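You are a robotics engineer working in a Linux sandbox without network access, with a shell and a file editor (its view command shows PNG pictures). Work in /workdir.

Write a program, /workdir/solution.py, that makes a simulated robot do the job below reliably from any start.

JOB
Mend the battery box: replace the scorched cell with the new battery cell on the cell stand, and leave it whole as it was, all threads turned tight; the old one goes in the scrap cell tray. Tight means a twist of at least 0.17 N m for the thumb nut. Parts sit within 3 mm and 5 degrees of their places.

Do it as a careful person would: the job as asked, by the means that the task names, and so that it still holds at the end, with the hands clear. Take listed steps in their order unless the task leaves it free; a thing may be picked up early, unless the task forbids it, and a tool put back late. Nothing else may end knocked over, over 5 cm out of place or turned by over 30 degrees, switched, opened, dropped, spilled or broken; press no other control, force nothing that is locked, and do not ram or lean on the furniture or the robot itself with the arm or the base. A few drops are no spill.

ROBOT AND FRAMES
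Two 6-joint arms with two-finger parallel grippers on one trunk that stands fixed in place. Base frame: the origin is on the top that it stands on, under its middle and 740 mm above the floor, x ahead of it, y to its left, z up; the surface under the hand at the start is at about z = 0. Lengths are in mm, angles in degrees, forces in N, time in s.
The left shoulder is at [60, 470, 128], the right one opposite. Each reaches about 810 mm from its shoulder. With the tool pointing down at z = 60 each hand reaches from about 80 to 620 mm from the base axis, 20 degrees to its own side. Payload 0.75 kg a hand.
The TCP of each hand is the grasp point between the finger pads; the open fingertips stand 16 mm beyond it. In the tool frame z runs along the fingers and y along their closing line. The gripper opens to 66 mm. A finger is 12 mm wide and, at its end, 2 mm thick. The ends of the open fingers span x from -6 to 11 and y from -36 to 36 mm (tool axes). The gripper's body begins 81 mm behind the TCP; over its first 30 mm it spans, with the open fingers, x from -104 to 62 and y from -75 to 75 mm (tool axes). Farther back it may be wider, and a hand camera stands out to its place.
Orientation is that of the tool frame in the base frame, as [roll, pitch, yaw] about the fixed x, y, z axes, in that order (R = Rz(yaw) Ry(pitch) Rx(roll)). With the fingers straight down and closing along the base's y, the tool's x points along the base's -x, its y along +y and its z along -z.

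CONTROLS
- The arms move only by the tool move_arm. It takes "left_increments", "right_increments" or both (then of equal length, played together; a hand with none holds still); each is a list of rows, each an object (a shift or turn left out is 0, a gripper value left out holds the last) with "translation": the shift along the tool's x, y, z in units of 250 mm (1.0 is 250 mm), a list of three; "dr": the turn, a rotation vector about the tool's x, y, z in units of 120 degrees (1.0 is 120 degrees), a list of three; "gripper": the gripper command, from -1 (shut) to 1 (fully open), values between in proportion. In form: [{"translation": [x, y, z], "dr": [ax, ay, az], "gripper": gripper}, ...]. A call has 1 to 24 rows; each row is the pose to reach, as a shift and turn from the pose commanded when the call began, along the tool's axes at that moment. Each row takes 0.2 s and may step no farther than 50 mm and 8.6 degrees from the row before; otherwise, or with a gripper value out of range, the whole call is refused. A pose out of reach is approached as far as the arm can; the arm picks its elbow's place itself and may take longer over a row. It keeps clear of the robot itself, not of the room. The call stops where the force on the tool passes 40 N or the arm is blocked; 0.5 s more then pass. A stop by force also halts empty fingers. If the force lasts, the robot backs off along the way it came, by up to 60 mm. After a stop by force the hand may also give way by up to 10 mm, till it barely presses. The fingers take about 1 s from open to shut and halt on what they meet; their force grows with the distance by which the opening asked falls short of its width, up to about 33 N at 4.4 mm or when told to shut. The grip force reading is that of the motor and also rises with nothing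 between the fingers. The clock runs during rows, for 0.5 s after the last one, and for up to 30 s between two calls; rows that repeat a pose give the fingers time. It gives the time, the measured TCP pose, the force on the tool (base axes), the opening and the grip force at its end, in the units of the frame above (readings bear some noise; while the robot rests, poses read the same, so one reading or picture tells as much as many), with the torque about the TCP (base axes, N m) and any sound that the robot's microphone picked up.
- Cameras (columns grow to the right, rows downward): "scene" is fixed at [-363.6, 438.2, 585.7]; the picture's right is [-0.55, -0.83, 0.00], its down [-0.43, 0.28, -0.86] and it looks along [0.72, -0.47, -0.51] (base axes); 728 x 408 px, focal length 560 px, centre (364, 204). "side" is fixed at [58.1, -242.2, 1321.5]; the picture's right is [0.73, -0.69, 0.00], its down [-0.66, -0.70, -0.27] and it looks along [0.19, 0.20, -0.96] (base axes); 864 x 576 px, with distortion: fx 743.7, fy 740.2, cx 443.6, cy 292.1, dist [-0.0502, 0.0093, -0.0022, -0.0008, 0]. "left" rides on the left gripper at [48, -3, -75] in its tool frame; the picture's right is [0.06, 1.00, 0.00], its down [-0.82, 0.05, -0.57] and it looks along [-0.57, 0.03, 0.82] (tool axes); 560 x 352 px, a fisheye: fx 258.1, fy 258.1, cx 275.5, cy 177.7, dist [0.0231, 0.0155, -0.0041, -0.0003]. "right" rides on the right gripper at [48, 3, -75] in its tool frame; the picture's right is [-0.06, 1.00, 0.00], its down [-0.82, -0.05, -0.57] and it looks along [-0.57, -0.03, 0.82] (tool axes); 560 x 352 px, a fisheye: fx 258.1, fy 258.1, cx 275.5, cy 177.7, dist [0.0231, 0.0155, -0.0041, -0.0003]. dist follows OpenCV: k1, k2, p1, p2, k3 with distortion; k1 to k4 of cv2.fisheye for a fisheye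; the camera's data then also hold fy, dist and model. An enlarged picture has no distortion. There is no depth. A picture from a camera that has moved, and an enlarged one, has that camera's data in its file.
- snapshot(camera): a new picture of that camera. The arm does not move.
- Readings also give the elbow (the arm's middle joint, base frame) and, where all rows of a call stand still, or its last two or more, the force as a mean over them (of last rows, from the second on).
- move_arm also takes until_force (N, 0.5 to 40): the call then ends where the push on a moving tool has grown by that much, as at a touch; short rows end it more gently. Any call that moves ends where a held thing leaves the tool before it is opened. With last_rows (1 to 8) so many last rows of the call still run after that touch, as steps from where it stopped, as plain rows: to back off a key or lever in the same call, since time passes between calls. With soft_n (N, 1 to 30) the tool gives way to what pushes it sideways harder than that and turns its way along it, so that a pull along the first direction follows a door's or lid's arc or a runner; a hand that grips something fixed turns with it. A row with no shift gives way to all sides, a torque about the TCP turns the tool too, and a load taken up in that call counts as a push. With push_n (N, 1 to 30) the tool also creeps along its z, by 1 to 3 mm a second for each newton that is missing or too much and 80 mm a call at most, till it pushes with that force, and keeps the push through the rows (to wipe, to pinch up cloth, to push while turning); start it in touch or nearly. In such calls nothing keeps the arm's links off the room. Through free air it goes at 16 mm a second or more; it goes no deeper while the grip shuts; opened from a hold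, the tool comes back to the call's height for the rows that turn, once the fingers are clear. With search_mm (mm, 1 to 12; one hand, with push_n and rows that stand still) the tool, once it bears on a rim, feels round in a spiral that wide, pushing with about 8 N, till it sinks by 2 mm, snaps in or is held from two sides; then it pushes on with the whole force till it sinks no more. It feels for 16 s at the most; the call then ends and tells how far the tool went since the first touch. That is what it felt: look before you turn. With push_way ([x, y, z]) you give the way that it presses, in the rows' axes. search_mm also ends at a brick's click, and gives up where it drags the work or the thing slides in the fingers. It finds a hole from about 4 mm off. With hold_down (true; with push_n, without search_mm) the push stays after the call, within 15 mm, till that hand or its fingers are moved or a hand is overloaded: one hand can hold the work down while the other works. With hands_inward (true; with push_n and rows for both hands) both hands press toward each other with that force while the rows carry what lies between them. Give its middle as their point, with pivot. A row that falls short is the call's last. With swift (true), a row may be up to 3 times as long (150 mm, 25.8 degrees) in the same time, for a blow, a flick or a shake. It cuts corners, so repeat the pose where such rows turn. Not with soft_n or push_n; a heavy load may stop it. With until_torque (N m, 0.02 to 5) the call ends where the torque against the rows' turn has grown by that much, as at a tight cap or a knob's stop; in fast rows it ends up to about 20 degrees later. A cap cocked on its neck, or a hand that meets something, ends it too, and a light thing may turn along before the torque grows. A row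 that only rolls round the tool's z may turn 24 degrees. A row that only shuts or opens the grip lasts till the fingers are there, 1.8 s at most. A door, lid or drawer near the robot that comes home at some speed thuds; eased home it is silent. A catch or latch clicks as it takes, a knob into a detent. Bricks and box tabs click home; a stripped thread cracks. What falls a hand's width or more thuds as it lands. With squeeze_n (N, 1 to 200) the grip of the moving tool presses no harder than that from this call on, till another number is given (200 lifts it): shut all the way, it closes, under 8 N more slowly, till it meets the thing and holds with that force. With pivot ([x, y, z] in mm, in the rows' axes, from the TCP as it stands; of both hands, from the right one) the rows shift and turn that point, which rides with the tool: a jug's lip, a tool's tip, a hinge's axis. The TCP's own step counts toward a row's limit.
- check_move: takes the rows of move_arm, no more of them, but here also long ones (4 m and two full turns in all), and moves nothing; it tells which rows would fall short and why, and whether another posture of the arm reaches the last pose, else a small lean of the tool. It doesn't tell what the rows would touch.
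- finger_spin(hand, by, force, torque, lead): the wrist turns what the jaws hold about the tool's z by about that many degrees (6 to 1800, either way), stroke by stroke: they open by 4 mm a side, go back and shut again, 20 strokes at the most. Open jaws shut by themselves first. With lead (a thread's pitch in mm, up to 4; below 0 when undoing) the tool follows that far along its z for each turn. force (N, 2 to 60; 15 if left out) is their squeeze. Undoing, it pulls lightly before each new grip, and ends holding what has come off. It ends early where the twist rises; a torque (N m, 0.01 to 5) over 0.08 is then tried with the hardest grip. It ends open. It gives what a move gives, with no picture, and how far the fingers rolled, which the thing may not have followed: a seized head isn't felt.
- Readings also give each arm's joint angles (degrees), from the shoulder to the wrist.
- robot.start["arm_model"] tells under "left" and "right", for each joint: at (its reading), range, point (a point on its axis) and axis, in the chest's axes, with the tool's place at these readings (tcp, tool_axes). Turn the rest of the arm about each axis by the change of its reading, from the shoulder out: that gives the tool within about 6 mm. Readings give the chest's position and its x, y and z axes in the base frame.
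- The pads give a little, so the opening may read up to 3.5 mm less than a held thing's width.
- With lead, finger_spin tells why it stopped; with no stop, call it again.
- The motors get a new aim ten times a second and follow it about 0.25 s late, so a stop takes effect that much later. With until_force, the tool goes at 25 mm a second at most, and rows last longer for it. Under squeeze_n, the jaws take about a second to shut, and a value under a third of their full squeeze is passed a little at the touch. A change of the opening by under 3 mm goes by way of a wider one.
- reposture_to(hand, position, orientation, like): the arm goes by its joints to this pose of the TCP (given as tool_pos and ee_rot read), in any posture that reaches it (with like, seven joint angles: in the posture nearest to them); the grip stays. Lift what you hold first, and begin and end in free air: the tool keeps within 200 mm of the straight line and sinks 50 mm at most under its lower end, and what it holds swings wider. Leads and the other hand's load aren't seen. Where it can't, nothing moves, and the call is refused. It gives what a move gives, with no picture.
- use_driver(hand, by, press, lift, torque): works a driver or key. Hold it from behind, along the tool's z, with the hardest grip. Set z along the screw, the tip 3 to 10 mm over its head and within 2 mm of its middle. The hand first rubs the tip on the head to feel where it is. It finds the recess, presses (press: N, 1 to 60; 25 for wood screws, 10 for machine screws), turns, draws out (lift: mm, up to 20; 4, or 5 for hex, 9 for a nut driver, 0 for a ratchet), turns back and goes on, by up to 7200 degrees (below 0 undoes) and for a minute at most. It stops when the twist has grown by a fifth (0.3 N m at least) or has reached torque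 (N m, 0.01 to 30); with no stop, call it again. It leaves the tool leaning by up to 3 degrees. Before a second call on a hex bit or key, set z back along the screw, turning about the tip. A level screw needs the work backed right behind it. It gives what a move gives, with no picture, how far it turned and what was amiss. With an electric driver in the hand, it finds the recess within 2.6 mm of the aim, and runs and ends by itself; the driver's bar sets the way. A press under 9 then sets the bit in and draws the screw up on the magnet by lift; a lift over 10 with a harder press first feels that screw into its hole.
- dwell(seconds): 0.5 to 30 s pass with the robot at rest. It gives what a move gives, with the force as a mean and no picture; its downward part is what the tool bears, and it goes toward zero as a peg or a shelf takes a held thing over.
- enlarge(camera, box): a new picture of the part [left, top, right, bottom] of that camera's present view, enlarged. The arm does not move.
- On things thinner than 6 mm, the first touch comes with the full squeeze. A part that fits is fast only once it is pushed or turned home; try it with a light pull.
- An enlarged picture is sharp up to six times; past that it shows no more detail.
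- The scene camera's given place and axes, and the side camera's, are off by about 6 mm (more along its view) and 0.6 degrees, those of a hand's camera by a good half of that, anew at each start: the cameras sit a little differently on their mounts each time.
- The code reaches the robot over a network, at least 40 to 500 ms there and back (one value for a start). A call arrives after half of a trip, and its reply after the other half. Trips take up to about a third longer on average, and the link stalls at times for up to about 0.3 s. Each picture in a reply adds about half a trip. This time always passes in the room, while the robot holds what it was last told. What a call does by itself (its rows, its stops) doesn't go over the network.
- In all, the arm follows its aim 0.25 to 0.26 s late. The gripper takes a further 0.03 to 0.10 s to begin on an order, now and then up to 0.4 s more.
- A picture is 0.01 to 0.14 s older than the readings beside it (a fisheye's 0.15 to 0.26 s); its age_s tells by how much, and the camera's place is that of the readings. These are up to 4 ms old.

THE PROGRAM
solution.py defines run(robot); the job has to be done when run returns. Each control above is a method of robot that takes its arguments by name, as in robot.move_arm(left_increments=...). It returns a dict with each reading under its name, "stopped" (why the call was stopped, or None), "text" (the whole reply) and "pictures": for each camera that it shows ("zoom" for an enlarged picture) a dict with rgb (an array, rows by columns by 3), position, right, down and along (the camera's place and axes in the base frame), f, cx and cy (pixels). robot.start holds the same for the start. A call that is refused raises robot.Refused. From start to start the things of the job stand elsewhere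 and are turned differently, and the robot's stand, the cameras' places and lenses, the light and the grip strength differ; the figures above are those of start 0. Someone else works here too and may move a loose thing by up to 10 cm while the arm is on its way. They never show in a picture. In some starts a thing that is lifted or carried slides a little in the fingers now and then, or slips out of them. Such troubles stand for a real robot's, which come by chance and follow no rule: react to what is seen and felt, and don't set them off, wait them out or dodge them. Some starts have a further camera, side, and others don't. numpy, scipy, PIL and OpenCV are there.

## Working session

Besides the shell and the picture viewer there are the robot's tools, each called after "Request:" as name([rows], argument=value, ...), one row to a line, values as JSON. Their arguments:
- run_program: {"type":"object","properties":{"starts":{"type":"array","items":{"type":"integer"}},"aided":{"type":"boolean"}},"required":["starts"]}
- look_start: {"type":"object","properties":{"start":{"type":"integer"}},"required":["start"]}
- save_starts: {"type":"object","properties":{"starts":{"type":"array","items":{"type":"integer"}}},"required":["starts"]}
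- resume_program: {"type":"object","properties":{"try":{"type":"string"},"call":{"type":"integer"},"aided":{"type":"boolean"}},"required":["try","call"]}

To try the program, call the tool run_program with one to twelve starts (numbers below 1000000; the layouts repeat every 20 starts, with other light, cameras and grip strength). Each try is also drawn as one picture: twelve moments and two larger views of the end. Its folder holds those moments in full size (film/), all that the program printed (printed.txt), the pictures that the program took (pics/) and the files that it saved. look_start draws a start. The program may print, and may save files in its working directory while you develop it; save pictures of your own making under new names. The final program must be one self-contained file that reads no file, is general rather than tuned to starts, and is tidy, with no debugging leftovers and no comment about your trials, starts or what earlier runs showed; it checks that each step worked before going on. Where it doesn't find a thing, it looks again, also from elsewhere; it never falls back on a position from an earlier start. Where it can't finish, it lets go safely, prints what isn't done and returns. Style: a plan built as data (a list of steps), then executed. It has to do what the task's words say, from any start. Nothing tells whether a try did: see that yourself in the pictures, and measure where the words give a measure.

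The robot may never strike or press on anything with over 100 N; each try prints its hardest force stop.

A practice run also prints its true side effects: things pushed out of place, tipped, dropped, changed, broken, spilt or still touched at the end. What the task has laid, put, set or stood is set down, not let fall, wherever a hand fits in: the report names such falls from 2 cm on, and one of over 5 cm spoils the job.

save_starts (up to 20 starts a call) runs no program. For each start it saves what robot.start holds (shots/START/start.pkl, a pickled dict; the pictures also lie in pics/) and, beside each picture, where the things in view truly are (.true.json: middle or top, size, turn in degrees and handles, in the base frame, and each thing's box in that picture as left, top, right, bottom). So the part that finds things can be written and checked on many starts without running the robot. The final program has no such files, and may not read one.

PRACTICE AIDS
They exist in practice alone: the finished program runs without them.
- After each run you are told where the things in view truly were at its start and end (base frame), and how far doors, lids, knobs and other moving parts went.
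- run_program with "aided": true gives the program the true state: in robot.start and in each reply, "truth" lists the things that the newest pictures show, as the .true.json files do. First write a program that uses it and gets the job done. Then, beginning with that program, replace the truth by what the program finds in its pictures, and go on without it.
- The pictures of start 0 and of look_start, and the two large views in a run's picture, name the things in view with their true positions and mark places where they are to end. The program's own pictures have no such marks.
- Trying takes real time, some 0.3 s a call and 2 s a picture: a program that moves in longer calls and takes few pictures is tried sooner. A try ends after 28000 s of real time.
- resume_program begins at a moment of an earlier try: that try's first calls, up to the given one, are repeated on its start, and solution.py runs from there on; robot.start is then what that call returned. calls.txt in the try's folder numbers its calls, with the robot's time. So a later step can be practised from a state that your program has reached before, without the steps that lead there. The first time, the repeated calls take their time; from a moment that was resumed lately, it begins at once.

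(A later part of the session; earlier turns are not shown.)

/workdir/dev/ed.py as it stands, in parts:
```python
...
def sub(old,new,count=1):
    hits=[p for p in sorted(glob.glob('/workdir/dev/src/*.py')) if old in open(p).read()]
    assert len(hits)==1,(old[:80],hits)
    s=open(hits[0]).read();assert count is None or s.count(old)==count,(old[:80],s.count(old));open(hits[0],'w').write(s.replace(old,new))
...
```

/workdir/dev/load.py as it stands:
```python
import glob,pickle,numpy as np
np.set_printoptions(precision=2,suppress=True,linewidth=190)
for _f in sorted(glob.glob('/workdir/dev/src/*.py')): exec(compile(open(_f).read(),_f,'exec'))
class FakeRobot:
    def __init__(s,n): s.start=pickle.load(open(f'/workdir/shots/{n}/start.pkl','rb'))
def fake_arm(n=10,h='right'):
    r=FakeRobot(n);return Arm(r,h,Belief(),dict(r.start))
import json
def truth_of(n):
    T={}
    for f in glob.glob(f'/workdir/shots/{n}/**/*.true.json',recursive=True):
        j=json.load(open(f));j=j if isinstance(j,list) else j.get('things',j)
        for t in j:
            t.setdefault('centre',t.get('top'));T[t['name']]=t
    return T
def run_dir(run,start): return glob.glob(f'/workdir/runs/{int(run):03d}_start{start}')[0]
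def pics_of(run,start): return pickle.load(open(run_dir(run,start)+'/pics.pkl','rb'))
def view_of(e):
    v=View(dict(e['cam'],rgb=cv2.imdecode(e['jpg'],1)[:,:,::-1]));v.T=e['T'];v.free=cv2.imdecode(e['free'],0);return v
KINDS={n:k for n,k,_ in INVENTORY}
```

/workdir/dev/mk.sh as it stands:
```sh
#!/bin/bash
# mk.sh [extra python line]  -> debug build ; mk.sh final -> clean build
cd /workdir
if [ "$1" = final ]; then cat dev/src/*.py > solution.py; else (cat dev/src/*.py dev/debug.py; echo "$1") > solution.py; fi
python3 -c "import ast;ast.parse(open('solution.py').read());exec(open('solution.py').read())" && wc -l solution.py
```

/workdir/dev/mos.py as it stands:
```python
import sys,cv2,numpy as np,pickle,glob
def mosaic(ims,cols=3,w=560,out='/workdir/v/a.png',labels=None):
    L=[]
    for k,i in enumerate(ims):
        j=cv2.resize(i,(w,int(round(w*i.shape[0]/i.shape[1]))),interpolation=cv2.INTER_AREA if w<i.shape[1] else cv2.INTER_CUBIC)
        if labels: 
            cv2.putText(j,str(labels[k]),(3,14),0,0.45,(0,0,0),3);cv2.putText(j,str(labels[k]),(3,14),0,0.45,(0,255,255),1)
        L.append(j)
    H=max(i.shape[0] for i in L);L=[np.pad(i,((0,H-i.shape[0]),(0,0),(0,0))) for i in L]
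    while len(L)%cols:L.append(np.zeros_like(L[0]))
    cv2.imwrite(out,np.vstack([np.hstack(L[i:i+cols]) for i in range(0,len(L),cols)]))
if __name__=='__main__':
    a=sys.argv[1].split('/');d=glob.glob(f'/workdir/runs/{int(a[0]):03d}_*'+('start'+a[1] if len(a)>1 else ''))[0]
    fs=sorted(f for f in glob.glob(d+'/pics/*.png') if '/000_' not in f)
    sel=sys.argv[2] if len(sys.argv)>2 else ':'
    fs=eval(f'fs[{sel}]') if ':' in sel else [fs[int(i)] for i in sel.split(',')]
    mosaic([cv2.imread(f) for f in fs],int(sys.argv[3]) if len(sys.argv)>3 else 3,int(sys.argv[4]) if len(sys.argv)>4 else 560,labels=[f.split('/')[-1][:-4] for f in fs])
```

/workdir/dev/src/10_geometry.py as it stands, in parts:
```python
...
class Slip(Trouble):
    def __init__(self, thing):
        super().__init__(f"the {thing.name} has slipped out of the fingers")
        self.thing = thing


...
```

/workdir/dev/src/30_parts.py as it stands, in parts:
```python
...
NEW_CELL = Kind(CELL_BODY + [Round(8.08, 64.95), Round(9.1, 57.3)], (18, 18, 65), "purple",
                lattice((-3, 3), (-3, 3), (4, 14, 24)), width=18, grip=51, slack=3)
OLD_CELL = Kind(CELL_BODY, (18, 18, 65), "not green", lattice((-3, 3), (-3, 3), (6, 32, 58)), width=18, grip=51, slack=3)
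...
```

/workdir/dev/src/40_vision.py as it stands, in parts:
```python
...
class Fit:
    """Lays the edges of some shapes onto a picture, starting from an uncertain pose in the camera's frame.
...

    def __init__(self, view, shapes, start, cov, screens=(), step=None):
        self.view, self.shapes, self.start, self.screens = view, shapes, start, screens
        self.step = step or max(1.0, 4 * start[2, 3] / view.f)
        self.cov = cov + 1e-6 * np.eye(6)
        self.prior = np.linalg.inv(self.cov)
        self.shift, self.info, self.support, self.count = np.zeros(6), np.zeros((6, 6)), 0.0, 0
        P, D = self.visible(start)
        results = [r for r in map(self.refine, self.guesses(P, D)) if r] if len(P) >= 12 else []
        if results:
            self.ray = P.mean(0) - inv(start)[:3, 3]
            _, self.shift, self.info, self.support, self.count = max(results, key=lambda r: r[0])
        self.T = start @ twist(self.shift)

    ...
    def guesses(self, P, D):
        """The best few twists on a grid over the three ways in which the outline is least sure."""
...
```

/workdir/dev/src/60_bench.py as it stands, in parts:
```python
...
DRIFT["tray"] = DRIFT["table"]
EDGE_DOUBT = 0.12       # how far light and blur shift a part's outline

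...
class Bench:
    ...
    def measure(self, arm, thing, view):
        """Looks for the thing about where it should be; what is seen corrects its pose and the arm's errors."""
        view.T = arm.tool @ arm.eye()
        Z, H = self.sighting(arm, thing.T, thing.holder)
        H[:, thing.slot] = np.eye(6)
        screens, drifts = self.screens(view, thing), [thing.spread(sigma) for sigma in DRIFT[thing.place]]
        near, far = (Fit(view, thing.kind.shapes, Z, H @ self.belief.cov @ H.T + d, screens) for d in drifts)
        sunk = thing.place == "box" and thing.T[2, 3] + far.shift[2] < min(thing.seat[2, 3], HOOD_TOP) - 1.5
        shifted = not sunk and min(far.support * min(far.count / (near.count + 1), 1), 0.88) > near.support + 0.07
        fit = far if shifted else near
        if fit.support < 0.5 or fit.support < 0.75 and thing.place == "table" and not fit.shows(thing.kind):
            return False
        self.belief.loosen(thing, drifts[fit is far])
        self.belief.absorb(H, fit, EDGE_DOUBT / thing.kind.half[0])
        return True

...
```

```bash
cd /workdir && cat dev/src/70_skills.py
```

```text
# ---------------------------------------------------------------- picking and placing

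def grip_pose(arm, kind, T, offset=TIP_X):
    """The tool pose that grips a part at T, with the part's middle at the tool's x = offset."""
    return T @ pointing_down((0, 0, kind.grip + TIP_Z), 90 * arm.side) @ pose((-offset, 0, 0))


def reaches(arm, G, lift):
    distance, bearing, swivel = arm.polar(G)
    return abs(swivel) < 150 and distance > 170 and all(
        arm.solve(pose((*8 * rot_z(bearing)[:2, 0], dz)) @ G) is not None for dz in (0, lift))


def reaches_seat(bench, arm, thing):
    return reaches(arm, grip_pose(arm, thing.kind, bench.seat_of(thing)), ROD_TOP + HEADROOM - thing.seat[2, 3])


def best_turn(bench, arm, thing, T):
    """Of the turns that leave a thing on the table as it is, the one that gives the hand most room."""
    kind, relief, rated = thing.kind, bench.standing(10, [thing]), []
    for turn in range(0, 360, 20 if kind.round else 180):
        G = grip_pose(arm, kind, T @ flat(0, 0, turn))
        if reaches(arm, G, 40):
            room = min(relief.clearance(apply(G, hand_bulk(kind.gape))), 10)
            rated.append((room - (abs(arm.polar(G)[2]) if kind.round else turn) / 50, turn))
    return T @ flat(0, 0, max(rated)[1]) if rated else None


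def can_pick(bench, arm, thing):
    return reaches_seat(bench, arm, thing) if thing.place == "box" else best_turn(bench, arm, thing, thing.T) is not None


def descend(arm, G, heights):
    for height in heights:
        arm.move(raised(G, height), pace=max(3, abs(arm.tool[2, 3] - G[2, 3] - height) / 5))


def press(arm, G, heights):
    """Goes down in stages until the hand bears on something; tells whether it does."""
    free = arm.push
    for height in heights:
        arm.move(raised(G, height), pace=3, touching=True)
        lag = arm.tool[2, 3] - G[2, 3] - height
        if lag > 3.5 or lag > 0.6 and arm.push > free + 4:
            return True
    return False


def settle(arm, G):
    """Goes down the last millimetres in small steps, as the joints stick and slip, and stays there."""
    for _ in range(10):
        gap = arm.tool[2, 3] - G[2, 3]
        if gap < 0.7:
            break
        arm.sink(max(0.6, gap / 3))
    arm.relax()


def hover(bench, arm, thing):
    """Brings the open hand over the thing, so that its camera has it in plain view."""
    kind = thing.kind
    bench.use(arm)
    bench.travel(arm, raised(grip_pose(arm, kind, thing.T, -20), kind.height - kind.grip + 30), kind.gape)


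def straddle(bench, arm, thing, offset=TIP_X):
    """Brings the open fingers round the thing."""
    kind = thing.kind
    above, slack = kind.height - kind.grip + 20, np.array([1.5 if kind.round else 3, 1.5, kind.slack])
    hover(bench, arm, thing)
    bench.expect(arm, thing)
    for extra in (0, 0.2, 0.4, 0.8):
        G = grip_pose(arm, kind, thing.T, offset)
        descend(arm, G, (above, 14, 8, 3.5))
        settle(arm, G)
        bench.expect(arm, thing)
        if (abs(inv(grip_pose(arm, kind, thing.T, offset)) @ arm.tool)[:3, 3] < slack + extra).all():
            return
        above = 20
    raise Trouble(f"the hand does not come to rest at the {thing.name}")


def take_hold(bench, arm, thing):
    arm.grip(0)
    if abs(arm.opening + 1.3 - thing.kind.width) > 1.5:
        arm.grip(thing.kind.gape)
        raise Trouble(f"the grip on the {thing.name} has the wrong width")
    held = inv(arm.tool) @ thing.T
    held[1, 3] = 0
    bench.note(thing, "hand", held, [0.5, 1, 1, 1, 1, 1], arm)


def let_go(bench, arm, place, T, sigma):
    thing = arm.held
    arm.relax()
    bench.note(thing, place, T, sigma)
    arm.grip(thing.kind.gape)
    arm.move(raised(arm.tool, thing.kind.height - thing.kind.grip + 22), pace=8)


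def look_in_hand(bench, arm, *others):
    if not any(bench.look(arm, *others, arm.held, margin=margin) for margin in (1.25, 1.8)):
        raise Trouble(f"the {arm.held.name} is not seen between the fingers")


def pick(bench, arm, thing):
    if thing.place == "box":
        return (unscrew if thing.kind is NUT else draw_out)(bench, arm, thing)
    bench.note(thing, thing.place, best_turn(bench, arm, thing, thing.T), [2, 2, 0.1, 0.1, 0.1, 1])
    straddle(bench, arm, thing)
    take_hold(bench, arm, thing)
    arm.move(raised(arm.tool, 20), pace=6)
    look_in_hand(bench, arm)


def draw_out(bench, arm, thing):
    """Lifts a part off the rods or out of its pocket, and gives way if it jams."""
    straddle(bench, arm, thing)
    take_hold(bench, arm, thing)
    G = arm.tool
    for height in np.arange(4, entry_of(thing) + 14, 7):
        arm.move(raised(G, height), pace=3, touching=True)
        if G[2, 3] + height - arm.tool[2, 3] > 5 and arm.push < -8:
            press(arm, G, np.arange(arm.tool[2, 3] - G[2, 3], -5, -4))
            let_go(bench, arm, "box", bench.seat_of(thing), DRIFT["box"][1])
            raise Trouble(f"the {thing.name} jams")
    arm.move(raised(G, ROD_TOP + HEADROOM - thing.seat[2, 3]), pace=8)
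    look_in_hand(bench, arm)


def free_spot(bench, arm, thing, arms):
    """A pose on the bare table that all these arms reach, out of the way of the work."""
    kind, relief = thing.kind, bench.standing(20, [thing])
    places = lattice(np.arange(-140, 520, 10), np.arange(-580, 581, 10), [0])
    spans = {a: norm(places[:, :2] - a.shoulder[:2]) for a in bench.arms}
    cost = sum(spans[a] for a in arms) + (2.5 if kind is NUT else 0.8) * norm(places - bench.nest.T[:3, 3])
    cost += sum(2 * np.maximum(660 - spans[a], 0) for a in bench.arms if a not in arms)
    cost += sum(6 * np.maximum(90 + kind.half[1] - norm(places - t.T[:3, 3]), 0)
                for t in bench.things.values() if t.place == "table" and t.kind is NEW_CELL and t is not thing)
    way = np.linspace(places, bench.nest.T[:3, 3], 12)[:8]
    cost += 2 * np.maximum(bench.relief.furnished([], 50).at(way).max(0) - TRAVEL_HEIGHT, 0)
    options = []
    for turn in (0,) if kind.round else (0, 30, -30, 60, -60, 90):
        foot = apply(flat(0, 0, turn), kind.bulk(8)[::2])
        bare = (relief.at(places[:, None] + foot).max(1) == 0) & (spans[arm] > 210)
        options += [(cost[i] + 0.4 * abs(turn), *places[i, :2], turn) for i in np.flatnonzero(bare)]
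    for _, x, y, turn in sorted(options)[:400]:
        turned = [best_turn(bench, a, thing, flat(x, y, turn)) for a in arms]
        if all(T is not None and relief.clearance(apply(grip_pose(a, kind, T), hand_bulk(kind.gape))) > 0
               for a, T in zip(arms, turned)):
            return turned[arms.index(arm)]
    raise Trouble(f"there is no room on the table for the {thing.name}")


def set_down(bench, arm, spot, place="table"):
    thing = arm.held
    bench.travel(arm, raised(spot, 30) @ inv(thing.T))
    look_in_hand(bench, arm)
    G = spot @ inv(thing.T)
    descend(arm, G, (22, 15, 9))
    if not press(arm, G, np.arange(4.5, -14, -2.5)) or thing.world[2, 3] > spot[2, 3] + 6:
        raise Trouble(f"the {thing.name} does not meet the {place} where it should")
    let_go(bench, arm, place, flat(*thing.world[:2, 3], yaw_of(thing.world), spot[2, 3]), [2, 2, 0.1, 0.1, 0.1, 1])
    bench.expect(arm, thing)


def recover(bench, thing):
    """Finds a lost thing again; one lost over its seat may have dropped back into it."""
    last = thing.T
    if thing.seat is not None and norm(last[:2, 3] - bench.seat_of(thing)[:2, 3]) < 10:
        bench.note(thing, "box", bench.seat_of(thing), DRIFT["box"][0])
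        if sits(bench, thing):
            return
        bench.note(thing, None, last)
    bench.find(thing)


def bring(bench, thing, arms):
    """Gets the thing into one of these hands, by way of the table if only the other one reaches it."""
    if not arms:
        raise Trouble(f"no hand reaches the place for the {thing.name}")
    while thing.holder not in arms:
        if thing.holder:
            set_down(bench, thing.holder, free_spot(bench, thing.holder, thing, bench.arms))
        elif not thing.place:
            recover(bench, thing)
        else:
            able = [arm for arm in bench.arms if can_pick(bench, arm, thing)]
            if not able:
                raise Trouble(f"no hand reaches the {thing.name}")
            pick(bench, min(able, key=lambda arm: (arm not in arms, arm.polar(thing.T)[0])), thing)
    return thing.holder


def entry_of(thing):
    """How far above its seat a part meets the rods or the rim of its pocket."""
    if thing.kind in (NEW_CELL, OLD_CELL):
        return POCKET_TOP - thing.seat[2, 3]
    return ROD_TOP - (HOOD_TOP - 3 if thing.kind is HOOD else thing.seat[2, 3])


def sight_rods(bench, arm, thing):
    """Holds the part aside, so that one picture shows both it and where it has to go."""
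    over = at_height(bench.seat_of(thing), ROD_TOP + HEADROOM + 4) @ inv(thing.T)
    aside = (-22 * (thing.kind is NUT), 0, 0) if thing.kind.round else (35, 3.5 * thing.kind.half[0] * arm.side, 0)
    bench.travel(arm, over @ pose(aside))
    look_in_hand(bench, arm)
    if not bench.look(arm, bench.nest, *[bench.things["hood"]] * (thing.kind is NUT), bench.carrier, margin=1.05):
        raise Trouble("the carrier is not seen in its nest")
    arm.move(at_height(bench.seat_of(thing), ROD_TOP + HEADROOM + 4) @ inv(thing.T), pace=12)


def insert(bench, arm, thing):
    """Lowers a held part to its seat; where it catches on the way, it is eased off and tried a little aside."""
    gap = entry = entry_of(thing)
    sight_rods(bench, arm, thing)
    descend(arm, bench.seat_of(thing) @ inv(thing.T), [entry + 21, entry + 15])
    look_in_hand(bench, arm, bench.nest)
    for aside in np.array([(0, 0), (0, 0), (0, -1), (0, 1), (-1, 0), (1, 0), (0, 0)]):
        G = flat(*aside * (1.3 if gap > entry - 3 else 0.8), 0) @ bench.seat_of(thing) @ inv(thing.T)
        if norm(G[:2, 3] - arm.tool[:2, 3]) > 6:
            break
        descend(arm, G, gap + np.array([9, 5.5, 2.5]))
        press(arm, G, np.r_[np.arange(gap - 1.5, 0, -5), -2, -5, -8])
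        look_in_hand(bench, arm, bench.nest)
        gap = thing.world[2, 3] - bench.seat_of(thing)[2, 3]
        if gap < min(0.62 * entry, 5):
            return let_go(bench, arm, "box", bench.seat_of(thing), DRIFT["box"][0])
    raise Trouble(f"the {thing.name} does not go in")


def sits(bench, thing, height=None):
    """Whether a part of the box is seen in its place."""
    seat = bench.seat_of(thing) if height is None else at_height(bench.seat_of(thing), height)
    arm = min(bench.arms, key=lambda a: (not reaches_seat(bench, a, thing), norm(a.tool[:3, 3] - seat[:3, 3])))
    hover(bench, arm, thing)
    if not bench.look(arm, bench.nest, thing):
        return False
    miss = inv(seat) @ thing.T
    return norm(miss[:2, 3]) < 3 and miss[2, 3] < 3.5 and tilt_of(miss) < 5


# ---------------------------------------------------------------- the thumb nuts

STROKE, NUT_GAPE = 234.0, 34.0
TIGHT, TIGHT_ENOUGH = 0.27, 0.21        # N m: the twist aimed at, and the least accepted where the fingers slip


def regrip(arm, swivel):
    """Lets go of the nut, turns the hand to this angle from the middle of its range, and grips again."""
    arm.roll(swivel - arm.side * arm.command[5], jaws=(NUT_GAPE, 0))
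    if abs(arm.opening + 1 - NUT.width) > 2:
        arm.grip(NUT.gape)
        raise Trouble("the fingers have missed the nut")


def unscrew(bench, arm, nut):
    hood = bench.things["hood"]
    straddle(bench, arm, nut, offset=0)
    swivel = arm.side * arm.command[5]
    turns = (bench.seat_of(nut)[2, 3] - nut.T[2, 3]) / THREAD_PITCH
    for stroke in range(int(np.ceil((max(turns, 0.5) + 0.7) * 360 / STROKE))):
        regrip(arm, STROKE / 2)
        arm.roll(-STROKE, lead=THREAD_PITCH * (stroke * STROKE < turns * 360))
    regrip(arm, swivel + 60)
    arm.roll(-60)
    bench.note(nut, "box", bench.seat_of(nut))
    take_hold(bench, arm, nut)
    G = arm.tool
    descend(arm, G, (4, 8))
    if not bench.look(arm, hood) or apply(hood.T @ inv(hood.seat), nut.seat[:3, 3])[2] > nut.seat[2, 3] + 2.5:
        press(arm, G, (4, 0, -3))
        let_go(bench, arm, "box", nut.world, DRIFT["box"][1])
        raise Trouble(f"the {nut.name} has not come off")
    descend(arm, G, [25])
    look_in_hand(bench, arm)


def run_down(bench, arm, nut):
    """Spins the nut down till it bears on the hood, the last turn slowly."""
    straddle(bench, arm, nut, offset=0)
    turns = (nut.T[2, 3] - HOOD_TOP) / THREAD_PITCH
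    while turns > -2.5:
        regrip(arm, -STROKE / 2)
        turns -= STROKE / 360
        if arm.roll(STROKE, 23.5 if turns > 0.8 else 11.2, THREAD_PITCH * (turns > 0), until_torque=0.08):
            arm.roll(-arm.side * arm.command[5], jaws=(NUT.gape, None))
            return bench.note(nut, "box", at_height(bench.seat_of(nut), HOOD_TOP), [0.6, 0.6, 1.5, 0.2, 0.2, 0])
    arm.grip(NUT.gape)
    raise Trouble(f"the {nut.name} does not run down")


def twist_tight(bench, arm, nut):
    """Turns on in small steps until the wrist's torque, less its friction, shows the nut tight."""
    straddle(bench, arm, nut, offset=2.5)
    arm.roll(-30)
    idle = []
    for _ in range(6):
        arm.roll(3)
        idle.append(arm.torque)
    regrip(arm, arm.side * arm.command[5])
    twists = [0, 0]
    while sorted(twists)[-2] < TIGHT and len(twists) < 16 and arm.opening > NUT.width - 2:
        arm.roll(1 if twists[-1] > TIGHT else 3)
        twists.append(arm.torque - np.median(idle))
    arm.grip(NUT.gape)
    arm.move(raised(arm.tool, 35), pace=8)
    return sorted(twists)[-2] >= TIGHT_ENOUGH
```

```bash
cd /workdir && cat dev/src/80_plan.py
```

```text
# ---------------------------------------------------------------- the steps of the job
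# Each step can be run again after a trouble: it goes on from the state that the bench is in.

def raise_hands(bench):
    for arm in bench.arms:
        distance, bearing, swivel = arm.polar(arm.tool)
        arm.move(arm.from_polar(min(distance, 380), bearing, swivel, arm.home[2, 3]), opening=66)
    withdraw(bench)


def withdraw(bench):
    for arm in bench.arms:
        bench.travel(arm, arm.home)


def box_views(bench):
    """Ever more pictures that may show the box."""
    fixed = [name for name in ("scene", "side") if name in bench.robot.start["pictures"]]
    for name in fixed:
        yield View(bench.robot.snapshot(camera=name)["pictures"][name])
    for arm in bench.arms:
        for station in arm.stations:
            bench.travel(arm, station, 66)
            yield arm.picture(lattice((-400, 40), (-250, 250), [200]), 1)


def find_box(bench, box):
    for view in box_views(bench):
        fits = [Fit(view, BOX.shapes, inv(view.T) @ T, np.diag(np.square([9, 9, 3, 0.5, 0.5, 6])), step=4)
                for _, T in search(BOX, view, *WORK_AREA, count=24)]
        best = max(fits, key=lambda fit: fit.support * (fit.count > 200))
        if best.support > 0.65:
            T = view.T @ best.T
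            return bench.note(box, "fixed", flat(*T[:2, 3], wrap(yaw_of(T), 180)))
    raise Trouble("the battery box is not seen")


def look_around(bench, box):
    """Each hand looks over the table from above, and learns its coarse errors from the sight of the box."""
    bench.overviews.clear()
    for arm in bench.arms:
        arm.errors[:] = 0
        bench.belief.reset(arm, np.diag(ARM_SIGMA ** 2))
        bench.use(arm)
        bench.sight_fingers(arm)
        distance, bearing, _ = arm.polar(box.T)
        bench.travel(arm, arm.from_polar(max(distance - 200, 210), bearing, 0, arm.home[2, 3]), 66)
        if not (bench.look(arm, box, margin=1.8) and bench.look(arm, box)):
            raise Trouble(f"the {arm.name} hand does not see the box")
        for station in arm.stations:
            bench.travel(arm, station)
            bench.overview(arm)
            if abs(wrap(bearing - arm.polar(station)[1])) < 30:
                bench.look(arm, box)
    bench.relief = Relief.carved(bench.overview_pictures(), [box])


def calibrate(bench, box):
    """Each hand looks at the box from near by, in several postures."""
    for arm in bench.arms:
        bench.use(arm)
        seen = []
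        for x, y, z, heading in ((0, -120, 220, 90), (-15, -60, 190, 30), (10, -80, 180, 120), (0, -70, 165, 90)):
            G = box.T @ pointing_down((x, y * arm.side, z), heading * arm.side)
            while not reaches(arm, G, 10) and arm.polar(G)[0] > 400:
                G = pose(-15 * rot_z(arm.polar(G)[1])[:, 0]) @ G
            bench.travel(arm, G, 66)
            seen.append(bench.look(arm, box))
            bench.overview(arm)
        if sum(seen) < 3:
            raise Trouble(f"the {arm.name} hand loses sight of the box")


def take_stock(bench, box, *loose):
    """Notes the parts of the box, finds the loose things, and maps what else stands on the table."""
    views = bench.overview_pictures()
    bench.relief = Relief.carved(views, [box])
    for thing in loose:
        if not thing.place and not bench.find_in(thing, views, *WORK_AREA):
            bench.find(thing)
    bench.relief = Relief.carved(views, [box, *loose])
    bench.note(box, None)
    bench.note(bench.nest, "fixed", box.T)
    for thing in bench.things.values():
        if thing.seat is not None:
            seat = at_height(thing.seat, HOOD_TOP) if thing.kind is NUT else thing.seat
            bench.note(thing, "box", box.T @ seat, DRIFT["box"][0])


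def take_off(bench, part):
    if part.place != "table":
        arm = bring(bench, part, bench.arms)
        set_down(bench, arm, free_spot(bench, arm, part, [arm]))


def tell_scorched(bench, old, new):
    """The scorched cell is the one whose sleeve is no longer purple."""
    arm = bench.nearest_arm(bench.nest.T)
    bench.use(arm)
    sleeves = np.array([apply(bench.carrier.T @ T, lattice((-3, 3), (-3, 3), (25, 32, 39, 46))) for T in POCKETS])
    counts = np.zeros((2, len(POCKETS)))
    for x, y, z, heading in ((-40, -25, 150, 20), (-60, -60, 160, 50), (60, -60, 160, 130)):
        bench.travel(arm, bench.nest.T @ pointing_down((x, y * arm.side, z), heading * arm.side), 66)
        bench.expect(arm, bench.carrier)
        view = arm.picture(apply(inv(arm.tool), sleeves.reshape(-1, 3)))
        counts += np.sum(view.probe("purple", apply(inv(view.T), sleeves)), 2)
        purple = counts[1] / np.maximum(counts[0], 1)
        worst, next_worst = np.argsort(purple)[:2]
        if counts[0].min() >= 8 and purple[worst] < purple[next_worst] - 0.3:
            old.seat = new.seat = POCKETS[worst]
            bench.note(bench.things[f"cell {worst}"], None)
            return bench.note(old, "box", bench.seat_of(old), DRIFT["box"][0])
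    raise Trouble("no cell looks scorched")


def scrap(bench, cell, tray):
    if not tray.place:
        bench.find(tray)
    arms = [arm for arm in bench.arms if best_turn(bench, arm, cell, tray.T) is not None]
    arm = bring(bench, cell, arms)
    spot = best_turn(bench, arm, cell, raised(tray.T, TRAY_FLOOR))
    bench.travel(arm, raised(spot, 80) @ inv(cell.T) @ pose((40, 0, 0)))
    bench.expect(arm, tray)
    set_down(bench, arm, best_turn(bench, arm, cell, raised(tray.T, TRAY_FLOOR)), "tray")


def put_in(bench, part):
    if not part.place:
        recover(bench, part)
    if part.place != "box" or not sits(bench, part):
        insert(bench, bring(bench, part, [arm for arm in bench.arms if reaches_seat(bench, arm, part)]), part)
        if not sits(bench, part):
            raise Trouble(f"the {part.name} does not sit in its place")


def screw_down(bench, nut):
    run_down(bench, bench.nearest_arm(nut.T), nut)


def tighten(bench, nut):
    arm = bench.nearest_arm(nut.T)
    if not twist_tight(bench, arm, nut):
        run_down(bench, arm, nut)
        raise Trouble(f"the {nut.name} is not tight yet")
    if not sits(bench, nut, HOOD_TOP):
        raise Trouble(f"the {nut.name} does not sit on the hood")


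def lay_aside(bench):
    for arm in bench.arms:
        if arm.held:
            set_down(bench, arm, free_spot(bench, arm, arm.held, [arm]))


def open_hands(bench):
    for arm in bench.arms:
        if arm.held:
            bench.note(arm.held, None)
        arm.grip(arm.opening + 12)


PLAN = [
    ("raise the hands", raise_hands),
    ("find the battery box", find_box, "box"),
    ("look over the table", look_around, "box"),
    ("set the hands true by the box", calibrate, "box"),
    ("find the new cell and the scrap tray", take_stock, "box", "tray", "new cell"),
    ("take off the left thumb nut", take_off, "left nut"),
    ("take off the right thumb nut", take_off, "right nut"),
    ("take off the hood", take_off, "hood"),
    ("take off the board", take_off, "board"),
    ("take off the contact bar", take_off, "bar"),
    ("take off the spacer", take_off, "spacer"),
    ("tell which cell is scorched", tell_scorched, "scorched cell", "new cell"),
    ("put the scorched cell in the scrap tray", scrap, "scorched cell", "tray"),
    ("put in the new cell", put_in, "new cell"),
    ("put back the spacer", put_in, "spacer"),
    ("put back the contact bar", put_in, "bar"),
    ("put back the board", put_in, "board"),
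    ("put back the hood", put_in, "hood"),
    ("put on the right thumb nut", put_in, "right nut"),
    ("screw down the right thumb nut", screw_down, "right nut"),
    ("put on the left thumb nut", put_in, "left nut"),
    ("screw down the left thumb nut", screw_down, "left nut"),
    ("tighten the left thumb nut", tighten, "left nut"),
    ("tighten the right thumb nut", tighten, "right nut"),
    ("take the hands clear", withdraw),
]
RETREAT = [("set down what is held", lay_aside), ("open the hands", open_hands), ("take the hands clear", withdraw)]
ATTEMPTS = 6


def attempt(bench, title, action, *names):
    for _ in range(ATTEMPTS):
        try:
            action(bench, *(bench.things[name] for name in names))
            return True
        except (Trouble, bench.robot.Refused) as trouble:
            print(f"{title}: {trouble}")
            if isinstance(trouble, Slip):
                bench.note(trouble.thing, None)
    return False


def run(robot):
    bench = Bench(robot)
    for done, step in enumerate(PLAN):
        if not attempt(bench, *step):
            for last_step in RETREAT:
                attempt(bench, *last_step)
            print("Not done:", "; ".join(title for title, *_ in PLAN[done:-1]))
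            return
    print("Done: the cell is replaced, the box closed and both nuts are tight.")
```

```bash
cd /workdir/dev && cat debug.py && cat replay.py && cat ed.py && cat lg.sh && cat moved.py
```

```text
# ======== development wrapper ========
import pickle, time, traceback, sys
np.set_printoptions(precision=1, suppress=True, linewidth=200)
_LOG=[];_PICS=[];_B={};_depth=[0]
def _t(): return _B['b'].arms[0].readings['t'] if 'b' in _B else 0
def _log(*a):
    _LOG.append('%6.1f c%-4d'%(_t(),_B.get('calls',0))+'  '*_depth[0]+' '.join(str(x) for x in a))
_TN={'hood':'battery hood','board':'board','bar':'bar','spacer':'spacer','new cell':'battery cell','scorched cell':'scorched','left nut':'nut','right nut':'nut','carrier':'carrier','tray':'tray','box':'battery hood'}
def _truth(th):
    c=apply(th.world,(0,0,th.kind.height/2+4*(th.name=='carrier')));L=[t for t in _B.get('truth') or [] if _TN.get(th.name,'?') in t['name'] and 'centre' in t]
    if not L: return ''
    t=min(L,key=lambda t:norm(c-t['centre']))
    if th.name=='box': _B['off']=np.r_[(c-t['centre'])[:2],0]
    return 'TRUE %s tilt %s yaw %s d %s'%(np.array(t['centre']),t.get('tilt'),t.get('yaw'),c-_B.get('off',0)-t['centre'])
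class _Robot:
    def __init__(s,r): s._r=r;s.start=r.start;s.Refused=r.Refused
    def __getattr__(s,n):
        def f(**k):
            r=getattr(s._r,n)(**k);_B['calls']=_B.get('calls',0)+1
            if r.get('pictures'): _B['truth']=r.get('truth')
            ex=[l for l in r['text'].split('\n') if any(w in l.lower() for w in('sound','thud','crack','click','heard'))]
            if ex or r.get('stopped'): _log('!!',n,r.get('stopped'),ex)
            return r
        return f
_vi=View.__init__
def _view_init(s,p):
    _vi(s,p);s.n=len(_PICS);_PICS.append(dict(jpg=cv2.imencode('.jpg',s.rgb[:,:,::-1],[1,92])[1],fits=[],tag='',cam={k:v for k,v in p.items() if k!='rgb'},view=s))
    if len(_PICS)>1: _close(_PICS[-2])
def _close(e):
    v=e.pop('view',None)
    if v is not None: e['free']=cv2.imencode('.png',v.free)[1];e['T']=v.T
View.__init__=_view_init
_fi=Fit.__init__;_F=[]
def _fit_init(s,view,*a,**k):
    _fi(s,view,*a,**k);_F.append(s);del _F[:-4]
Fit.__init__=_fit_init
_ab=Belief.absorb
def _absorb(s,H,fit,*a): _B['fit']=fit;_ab(s,H,fit,*a)
Belief.absorb=_absorb
_me=Bench.measure
def _measure(s,arm,th,view,*a,**k):
    _F.clear();_B['fit']=None;r=_me(s,arm,th,view,*a,**k);e=_PICS[view.n];e['tag']+=' '+th.name+('' if r else '!')
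    f=_B['fit'] or max(_F,key=lambda f:f.support)
    e['fits'].append(view.pixels(apply(f.T,f.visible(f.T)[0])).astype(np.float16))
    e.setdefault('cases',[]).append(dict(name=th.name,place=th.place,start=f.start,covs=[x.cov for x in _F],screens=[(t.name,inv(view.T)@t.world) for t in s.things.values() if t.place and t is not th],ok=r))
    _log('p%d'%view.n,arm.name[0],th.name,th.place,'ok' if r else 'FAIL','/'.join('%.2f'%x.support for x in _F),'n%d'%f.count,f.shift,'at',th.world[:3,3],'tilt %.1f'%tilt_of(th.world),('in %s'%th.T[:3,3] if th.holder else ''),_truth(th))
    return r
Bench.measure=_measure
_mv=Arm.move
def _move(s,*w,**k):
    try: _mv(s,*w,**k)
    finally: _log('mv',s.name[0],w[-1][:3,3],'h%.0f'%heading_of(w[-1]),'err',s.tool[:3,3]-w[-1][:3,3],'F%.1f'%s.push,'o%.1f'%s.opening,('top %.0f'%max(x[2,3] for x in w) if len(w)>1 else ''),'T' if k.get('touching') else '')
Arm.move=_move
_ro=Arm.roll
def _roll(s,angle,*a,**k):
    r=_ro(s,angle,*a,**k);_log('roll %.0f q6 %.0f'%(angle,s.q[5]),s.tool[:3,3],'M%.2f F%.1f o%.1f g%.0f'%(s.torque,s.push,s.opening,s.readings[s.name+'_finger_force']));return r
Arm.roll=_roll
def _trace(f,name):
    def g(*a,**k):
        _log('>',name,*[x.name for x in a if hasattr(x,'name')]);_depth[0]+=1
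        try: return f(*a,**k)
        except Trouble as e:
            if not hasattr(e,'seen'): e.seen=1;_log('TROUBLE',e)
            raise
        finally: _depth[0]-=1
    return g
for _n in 'straddle take_hold let_go draw_out set_down insert sight_rods unscrew run_down twist_tight press stand_up sits recover'.split():
    if _n in globals(): globals()[_n]=_trace(globals()[_n],_n)
for _n in ('find','find_in'): setattr(Bench,_n,_trace(getattr(Bench,_n),_n))
_se=search
def search(*a,**k):
    r=_se(*a,**k);_log('search','p%d'%a[1].n,[(round(float(s),2),T[:2,3].round().tolist(),round(yaw_of(T)),round(tilt_of(T))) for s,T in r[:3]]);return r
_at=attempt;_STATES={}
def _state(b):
    return dict(calls=_B.get('calls',0),cov=b.belief.cov.copy(),relief=b.relief.heights.copy(),arms=[(a.errors.copy(),a.mount,a.command.copy()) for a in b.arms],off=_B.get('off',0),
        things={n:(t.T,t.place,t.holder and t.holder.name,t.seat) for n,t in b.things.items()},standing=b.standing(0).heights)
def attempt(b,title,*a):
    _B['b']=b;_STATES[title]=_state(b);_log('==',title,'cpu %.0f'%time.process_time());r=_at(b,title,*a);_save()
    if title==globals().get('STOP_AFTER'): raise SystemError('stop')
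    return r
def _save():
    open('log.txt','w').write('\n'.join(_LOG)+'\n')
_run=run
def run(robot):
    try: _run(_Robot(robot))
    except SystemError: pass
    except Exception: _log(traceback.format_exc());print(traceback.format_exc()[-700:])
    finally:
        _STATES['end']=_state(_B['b']);_save()
        for e in _PICS:_close(e)
        pickle.dump(_PICS,open('pics.pkl','wb'));pickle.dump(_STATES,open('states.pkl','wb'));print('t',_t(),'calls',_B['calls'],'pics',len(_PICS))
# replay.py RUN starts [name]: refit logged hand cases with the present drift
from load import *
import sys
for st in sys.argv[2].split(','):
    P=pics_of(sys.argv[1],st)
    for i,e in enumerate(P):
        for c in e.get('cases',[]):
            if c['place']!='hand' or (len(sys.argv)>3 and sys.argv[3] not in c['name']): continue
            v=view_of(e);K=KINDS[c['name']];sc=[(KINDS[n].shapes,S) for n,S in c['screens']];A=adjoint(pose((0,0,K.grip)))
            F=[Fit(v,K.shapes,c['start'],np.eye(6)*.3+(A*s)@(A*s).T,sc) for s in DRIFT['hand']]
            if F[1].support>F[0].support+.04 or F[0].support<.66: print(st,i,c['name'],*['%.2f %s'%(f.support,f.shift.round(1)) for f in F])
import glob
def sub(old,new,count=1):
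    hits=[p for p in sorted(glob.glob('/workdir/dev/src/*.py')) if old in open(p).read()]
    assert len(hits)==1,(old[:80],hits)
    s=open(hits[0]).read();assert count is None or s.count(old)==count,(old[:80],s.count(old));open(hits[0],'w').write(s.replace(old,new))
def redef(name,new):
    """replace a whole def (top level or method)"""
    import re
    for p in sorted(glob.glob('/workdir/dev/src/*.py')):
        L=open(p).read().split('\n')
        for i,l in enumerate(L):
            m=re.match(r'( *)def %s\('%name,l)
            if m:
                ind=len(m.group(1));j=i+1
                while j<len(L) and (not L[j].strip() or len(L[j])-len(L[j].lstrip())>ind): j+=1
                while not L[j-1].strip(): j-=1
                open(p,'w').write('\n'.join(L[:i]+new.strip('\n').split('\n')+L[j:]));return
    raise KeyError(name)
#!/bin/bash
# lg.sh RUN START from to [grep]
f=$(ls -d /workdir/runs/$(printf %03d $1)_start$2)/log.txt
sed -n "/$3/,/$4/p" $f | grep -E "${5:-.}" | sed -E 's/ +/ /g; s/\[ /[/g; s/ \]/]/g; s/\. / /g; s/\.\]/]/g; s/-0([] ])/0\1/g; s/^ [0-9.]+ //' | cut -c1-${W:-185}
import re,sys,glob,numpy as np
for f in sorted(glob.glob(f'/workdir/runs/{int(sys.argv[1]):03d}_*/log.txt')):
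    last={};out=[];inh={}
    for l in open(f):
        m=re.search(r'c(\d+) *p\d+ [rl] (.*?) (table|hand|box|tray) (ok|FAIL).*?(?:in \[(.*?)\] *)?TRUE \[(.*?)\] tilt (\S+)',l)
        if not m: continue
        n,p=m[2],np.array(m[6].split(),float)
        if m[3]=='table':
            if n not in last and n in('new cell','tray'): out.append(f'{n}{p[:2].astype(int)}')
            if last.get(n) is not None and abs(p-last[n]).max()>4: out.append(f'MOVED c{m[1]} {n} {last[n]}->{p}')
            last[n]=p
        else: last[n]=None
        if m[3]=='hand' and m[5]:
            q=np.array(m[5].split(),float)
            if n in inh and abs(q-inh[n]).max()>2.2: out.append(f'SLID c{m[1]} {n} {(q-inh[n]).round(1)}')
            inh[n]=q
        else: inh.pop(n,None)
    print(f.split('start')[1][:-8],*out[:8])
```

```bash
cd /workdir/dev && cat load.py ms.py && python3 ms.py 3 500 20/7:80,81,82,83,84,85
```

```text
import glob,pickle,numpy as np
np.set_printoptions(precision=2,suppress=True,linewidth=190)
for _f in sorted(glob.glob('/workdir/dev/src/*.py')): exec(compile(open(_f).read(),_f,'exec'))
class FakeRobot:
    def __init__(s,n): s.start=pickle.load(open(f'/workdir/shots/{n}/start.pkl','rb'))
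def fake_arm(n=10,h='right'):
    r=FakeRobot(n);return Arm(r,h,Belief(),dict(r.start))
import json
def truth_of(n):
    T={}
    for f in glob.glob(f'/workdir/shots/{n}/**/*.true.json',recursive=True):
        j=json.load(open(f));j=j if isinstance(j,list) else j.get('things',j)
        for t in j:
            t.setdefault('centre',t.get('top'));T[t['name']]=t
    return T
def run_dir(run,start): return glob.glob(f'/workdir/runs/{int(run):03d}_start{start}')[0]
def pics_of(run,start): return pickle.load(open(run_dir(run,start)+'/pics.pkl','rb'))
def view_of(e):
    v=View(dict(e['cam'],rgb=cv2.imdecode(e['jpg'],1)[:,:,::-1]));v.T=e['T'];v.free=cv2.imdecode(e['free'],0);return v
KINDS={n:k for n,k,_ in INVENTORY}
# ms.py cols w run/start:idx ... [raw]
import sys,pickle,glob,cv2,numpy as np
from mos import mosaic
ims=[];lab=[];C={}
for a in sys.argv[3:]:
    if a=='raw': continue
    rs,idx=a.split(':');r,s=rs.split('/')
    L=C.setdefault(rs,pickle.load(open(glob.glob(f'/workdir/runs/{int(r):03d}_*start{s}')[0]+'/pics.pkl','rb')))
    for i in map(int,idx.split(',')):
        e=L[i];im=cv2.imdecode(e['jpg'],1);k=int(sys.argv[2])/im.shape[1];im=cv2.resize(im,None,fx=k,fy=k,interpolation=cv2.INTER_CUBIC if k>1 else cv2.INTER_AREA)
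        if 'raw' not in sys.argv:
            for uv,c in zip(e['fits'],[(0,0,255),(255,0,255),(0,255,255),(255,255,0)]*4):
                uv=np.round((uv.astype(float)+.5)*k-.5).astype(int);im[uv[:,1],uv[:,0]]=c;im[uv[:,1]+1,uv[:,0]]=c
        ims.append(im[:int(sys.argv[2])]);lab.append(f"{s}:{i}{e['tag']}")
mosaic(ims,int(sys.argv[1]),int(sys.argv[2]),labels=lab)
```

View /workdir/v/a.png

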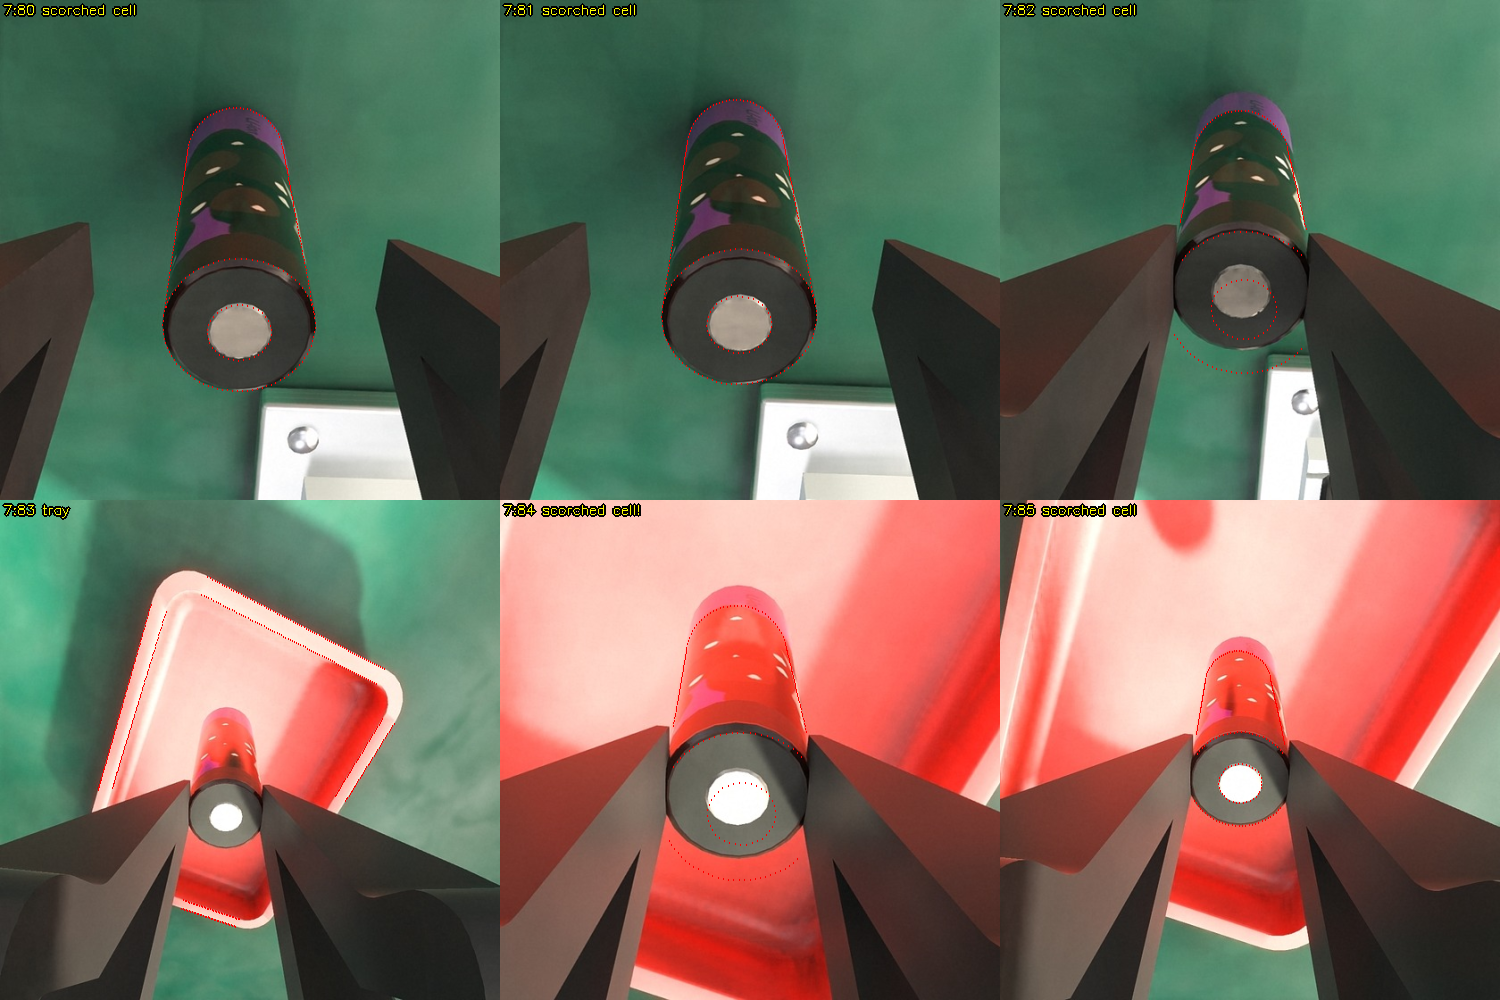

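```bash
cd /workdir/dev && cat > /tmp/e.py <<'EOF'
from ed import *
sub("def __init__(self, view, shapes, start, cov, screens=(), step=None):","def __init__(self, view, shapes, start, cov, screens=(), step=None, rises=()):")
sub("""        results = [r for r in map(self.refine, self.guesses(P, D)) if r] if len(P) >= 12 else []
""","""        guesses = self.guesses(P, D) + [np.array([0, 0, z, 0, 0, 0]) for z in rises] if len(P) >= 12 else []
        results = [r for r in map(self.refine, guesses) if r]
""")
sub("""        near, far = (Fit(view, thing.kind.shapes, Z, H @ self.belief.cov @ H.T + d, screens) for d in drifts)
        sunk""","""        near = far = Fit(view, thing.kind.shapes, Z, H @ self.belief.cov @ H.T + drifts[0], screens)
        if near.support < 0.81:
            far = Fit(view, thing.kind.shapes, Z, H @ self.belief.cov @ H.T + drifts[1], screens, rises=RISES.get(thing.place, ()))
        sunk""")
sub("""EDGE_DOUBT = 0.12 ""","""RISES = {"hand": np.arange(-12, 5, 2.0)}       # heights to which it may have slid
EDGE_DOUBT = 0.12 """)
EOF
PYTHONPATH=. python3 /tmp/e.py
sed -i 's/F=\[Fit(v,K.shapes,c\[.start.\],np.eye(6)\*.3+(A\*s)@(A\*s).T,sc) for s in DRIFT\[.hand.\]\]/F=[Fit(v,K.shapes,c["start"],np.eye(6)*.3+(A*s)@(A*s).T,sc,rises=r) for s,r in zip(DRIFT["hand"],((),RISES["hand"]))]/' replay.py; time python3 replay.py 20 7,9,18
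```

```text
7 76 scorched cell 0.60 [ 0.6 -0.5 -3.1  0.3 -0.2  0. ] 0.88 [ 0.6  0.6 -7.9  0.6 -0.4  0. ]
7 77 scorched cell 0.72 [-0.   0.8 -4.3  0.3  0.1 -0. ] 0.84 [-0.   1.  -5.3  0.1  0.1  0. ]
7 82 scorched cell 0.51 [ 0.6 -1.6 -1.7 -3.  -0.3  0. ] 0.89 [ 0.9 -0.1 -9.8  0.1 -0.7 -0. ]
7 84 scorched cell 0.46 [ 0.1 -0.6 -0.9 -0.3  0.1 -0. ] 0.68 [ -0.   -2.  -10.6   0.5  -0.    0. ]
7 85 scorched cell 0.52 [ 0.3  0.1 -0.4  0.1 -0.1  0. ] 0.83 [ 0.4  1.8 -9.5  3.5 -0.4  0. ]
real	0m57.705s
user	1m24.117s
sys	0m3.235s
```

```bash
cd /workdir/dev && sed -i 's/width=18, grip=51, slack=3/width=18, grip=45, slack=3/' src/30_parts.py && grep -n "grip=45" src/30_parts.py && (time python3 dry.py 0 2>&1 | tail -5) && ./mk.sh ""
```

```text
61:                lattice((-3, 3), (-3, 3), (4, 14, 24)), width=18, grip=45, slack=3)
62:OLD_CELL = Kind(CELL_BODY, (18, 18, 65), "not green", lattice((-3, 3), (-3, 3), (6, 32, 58)), width=18, grip=45, slack=3)
0 True t 1287 830 111 top 0
1672 solution.py
real	0m6.223s
user	0m6.387s
sys	0m0.131s
```

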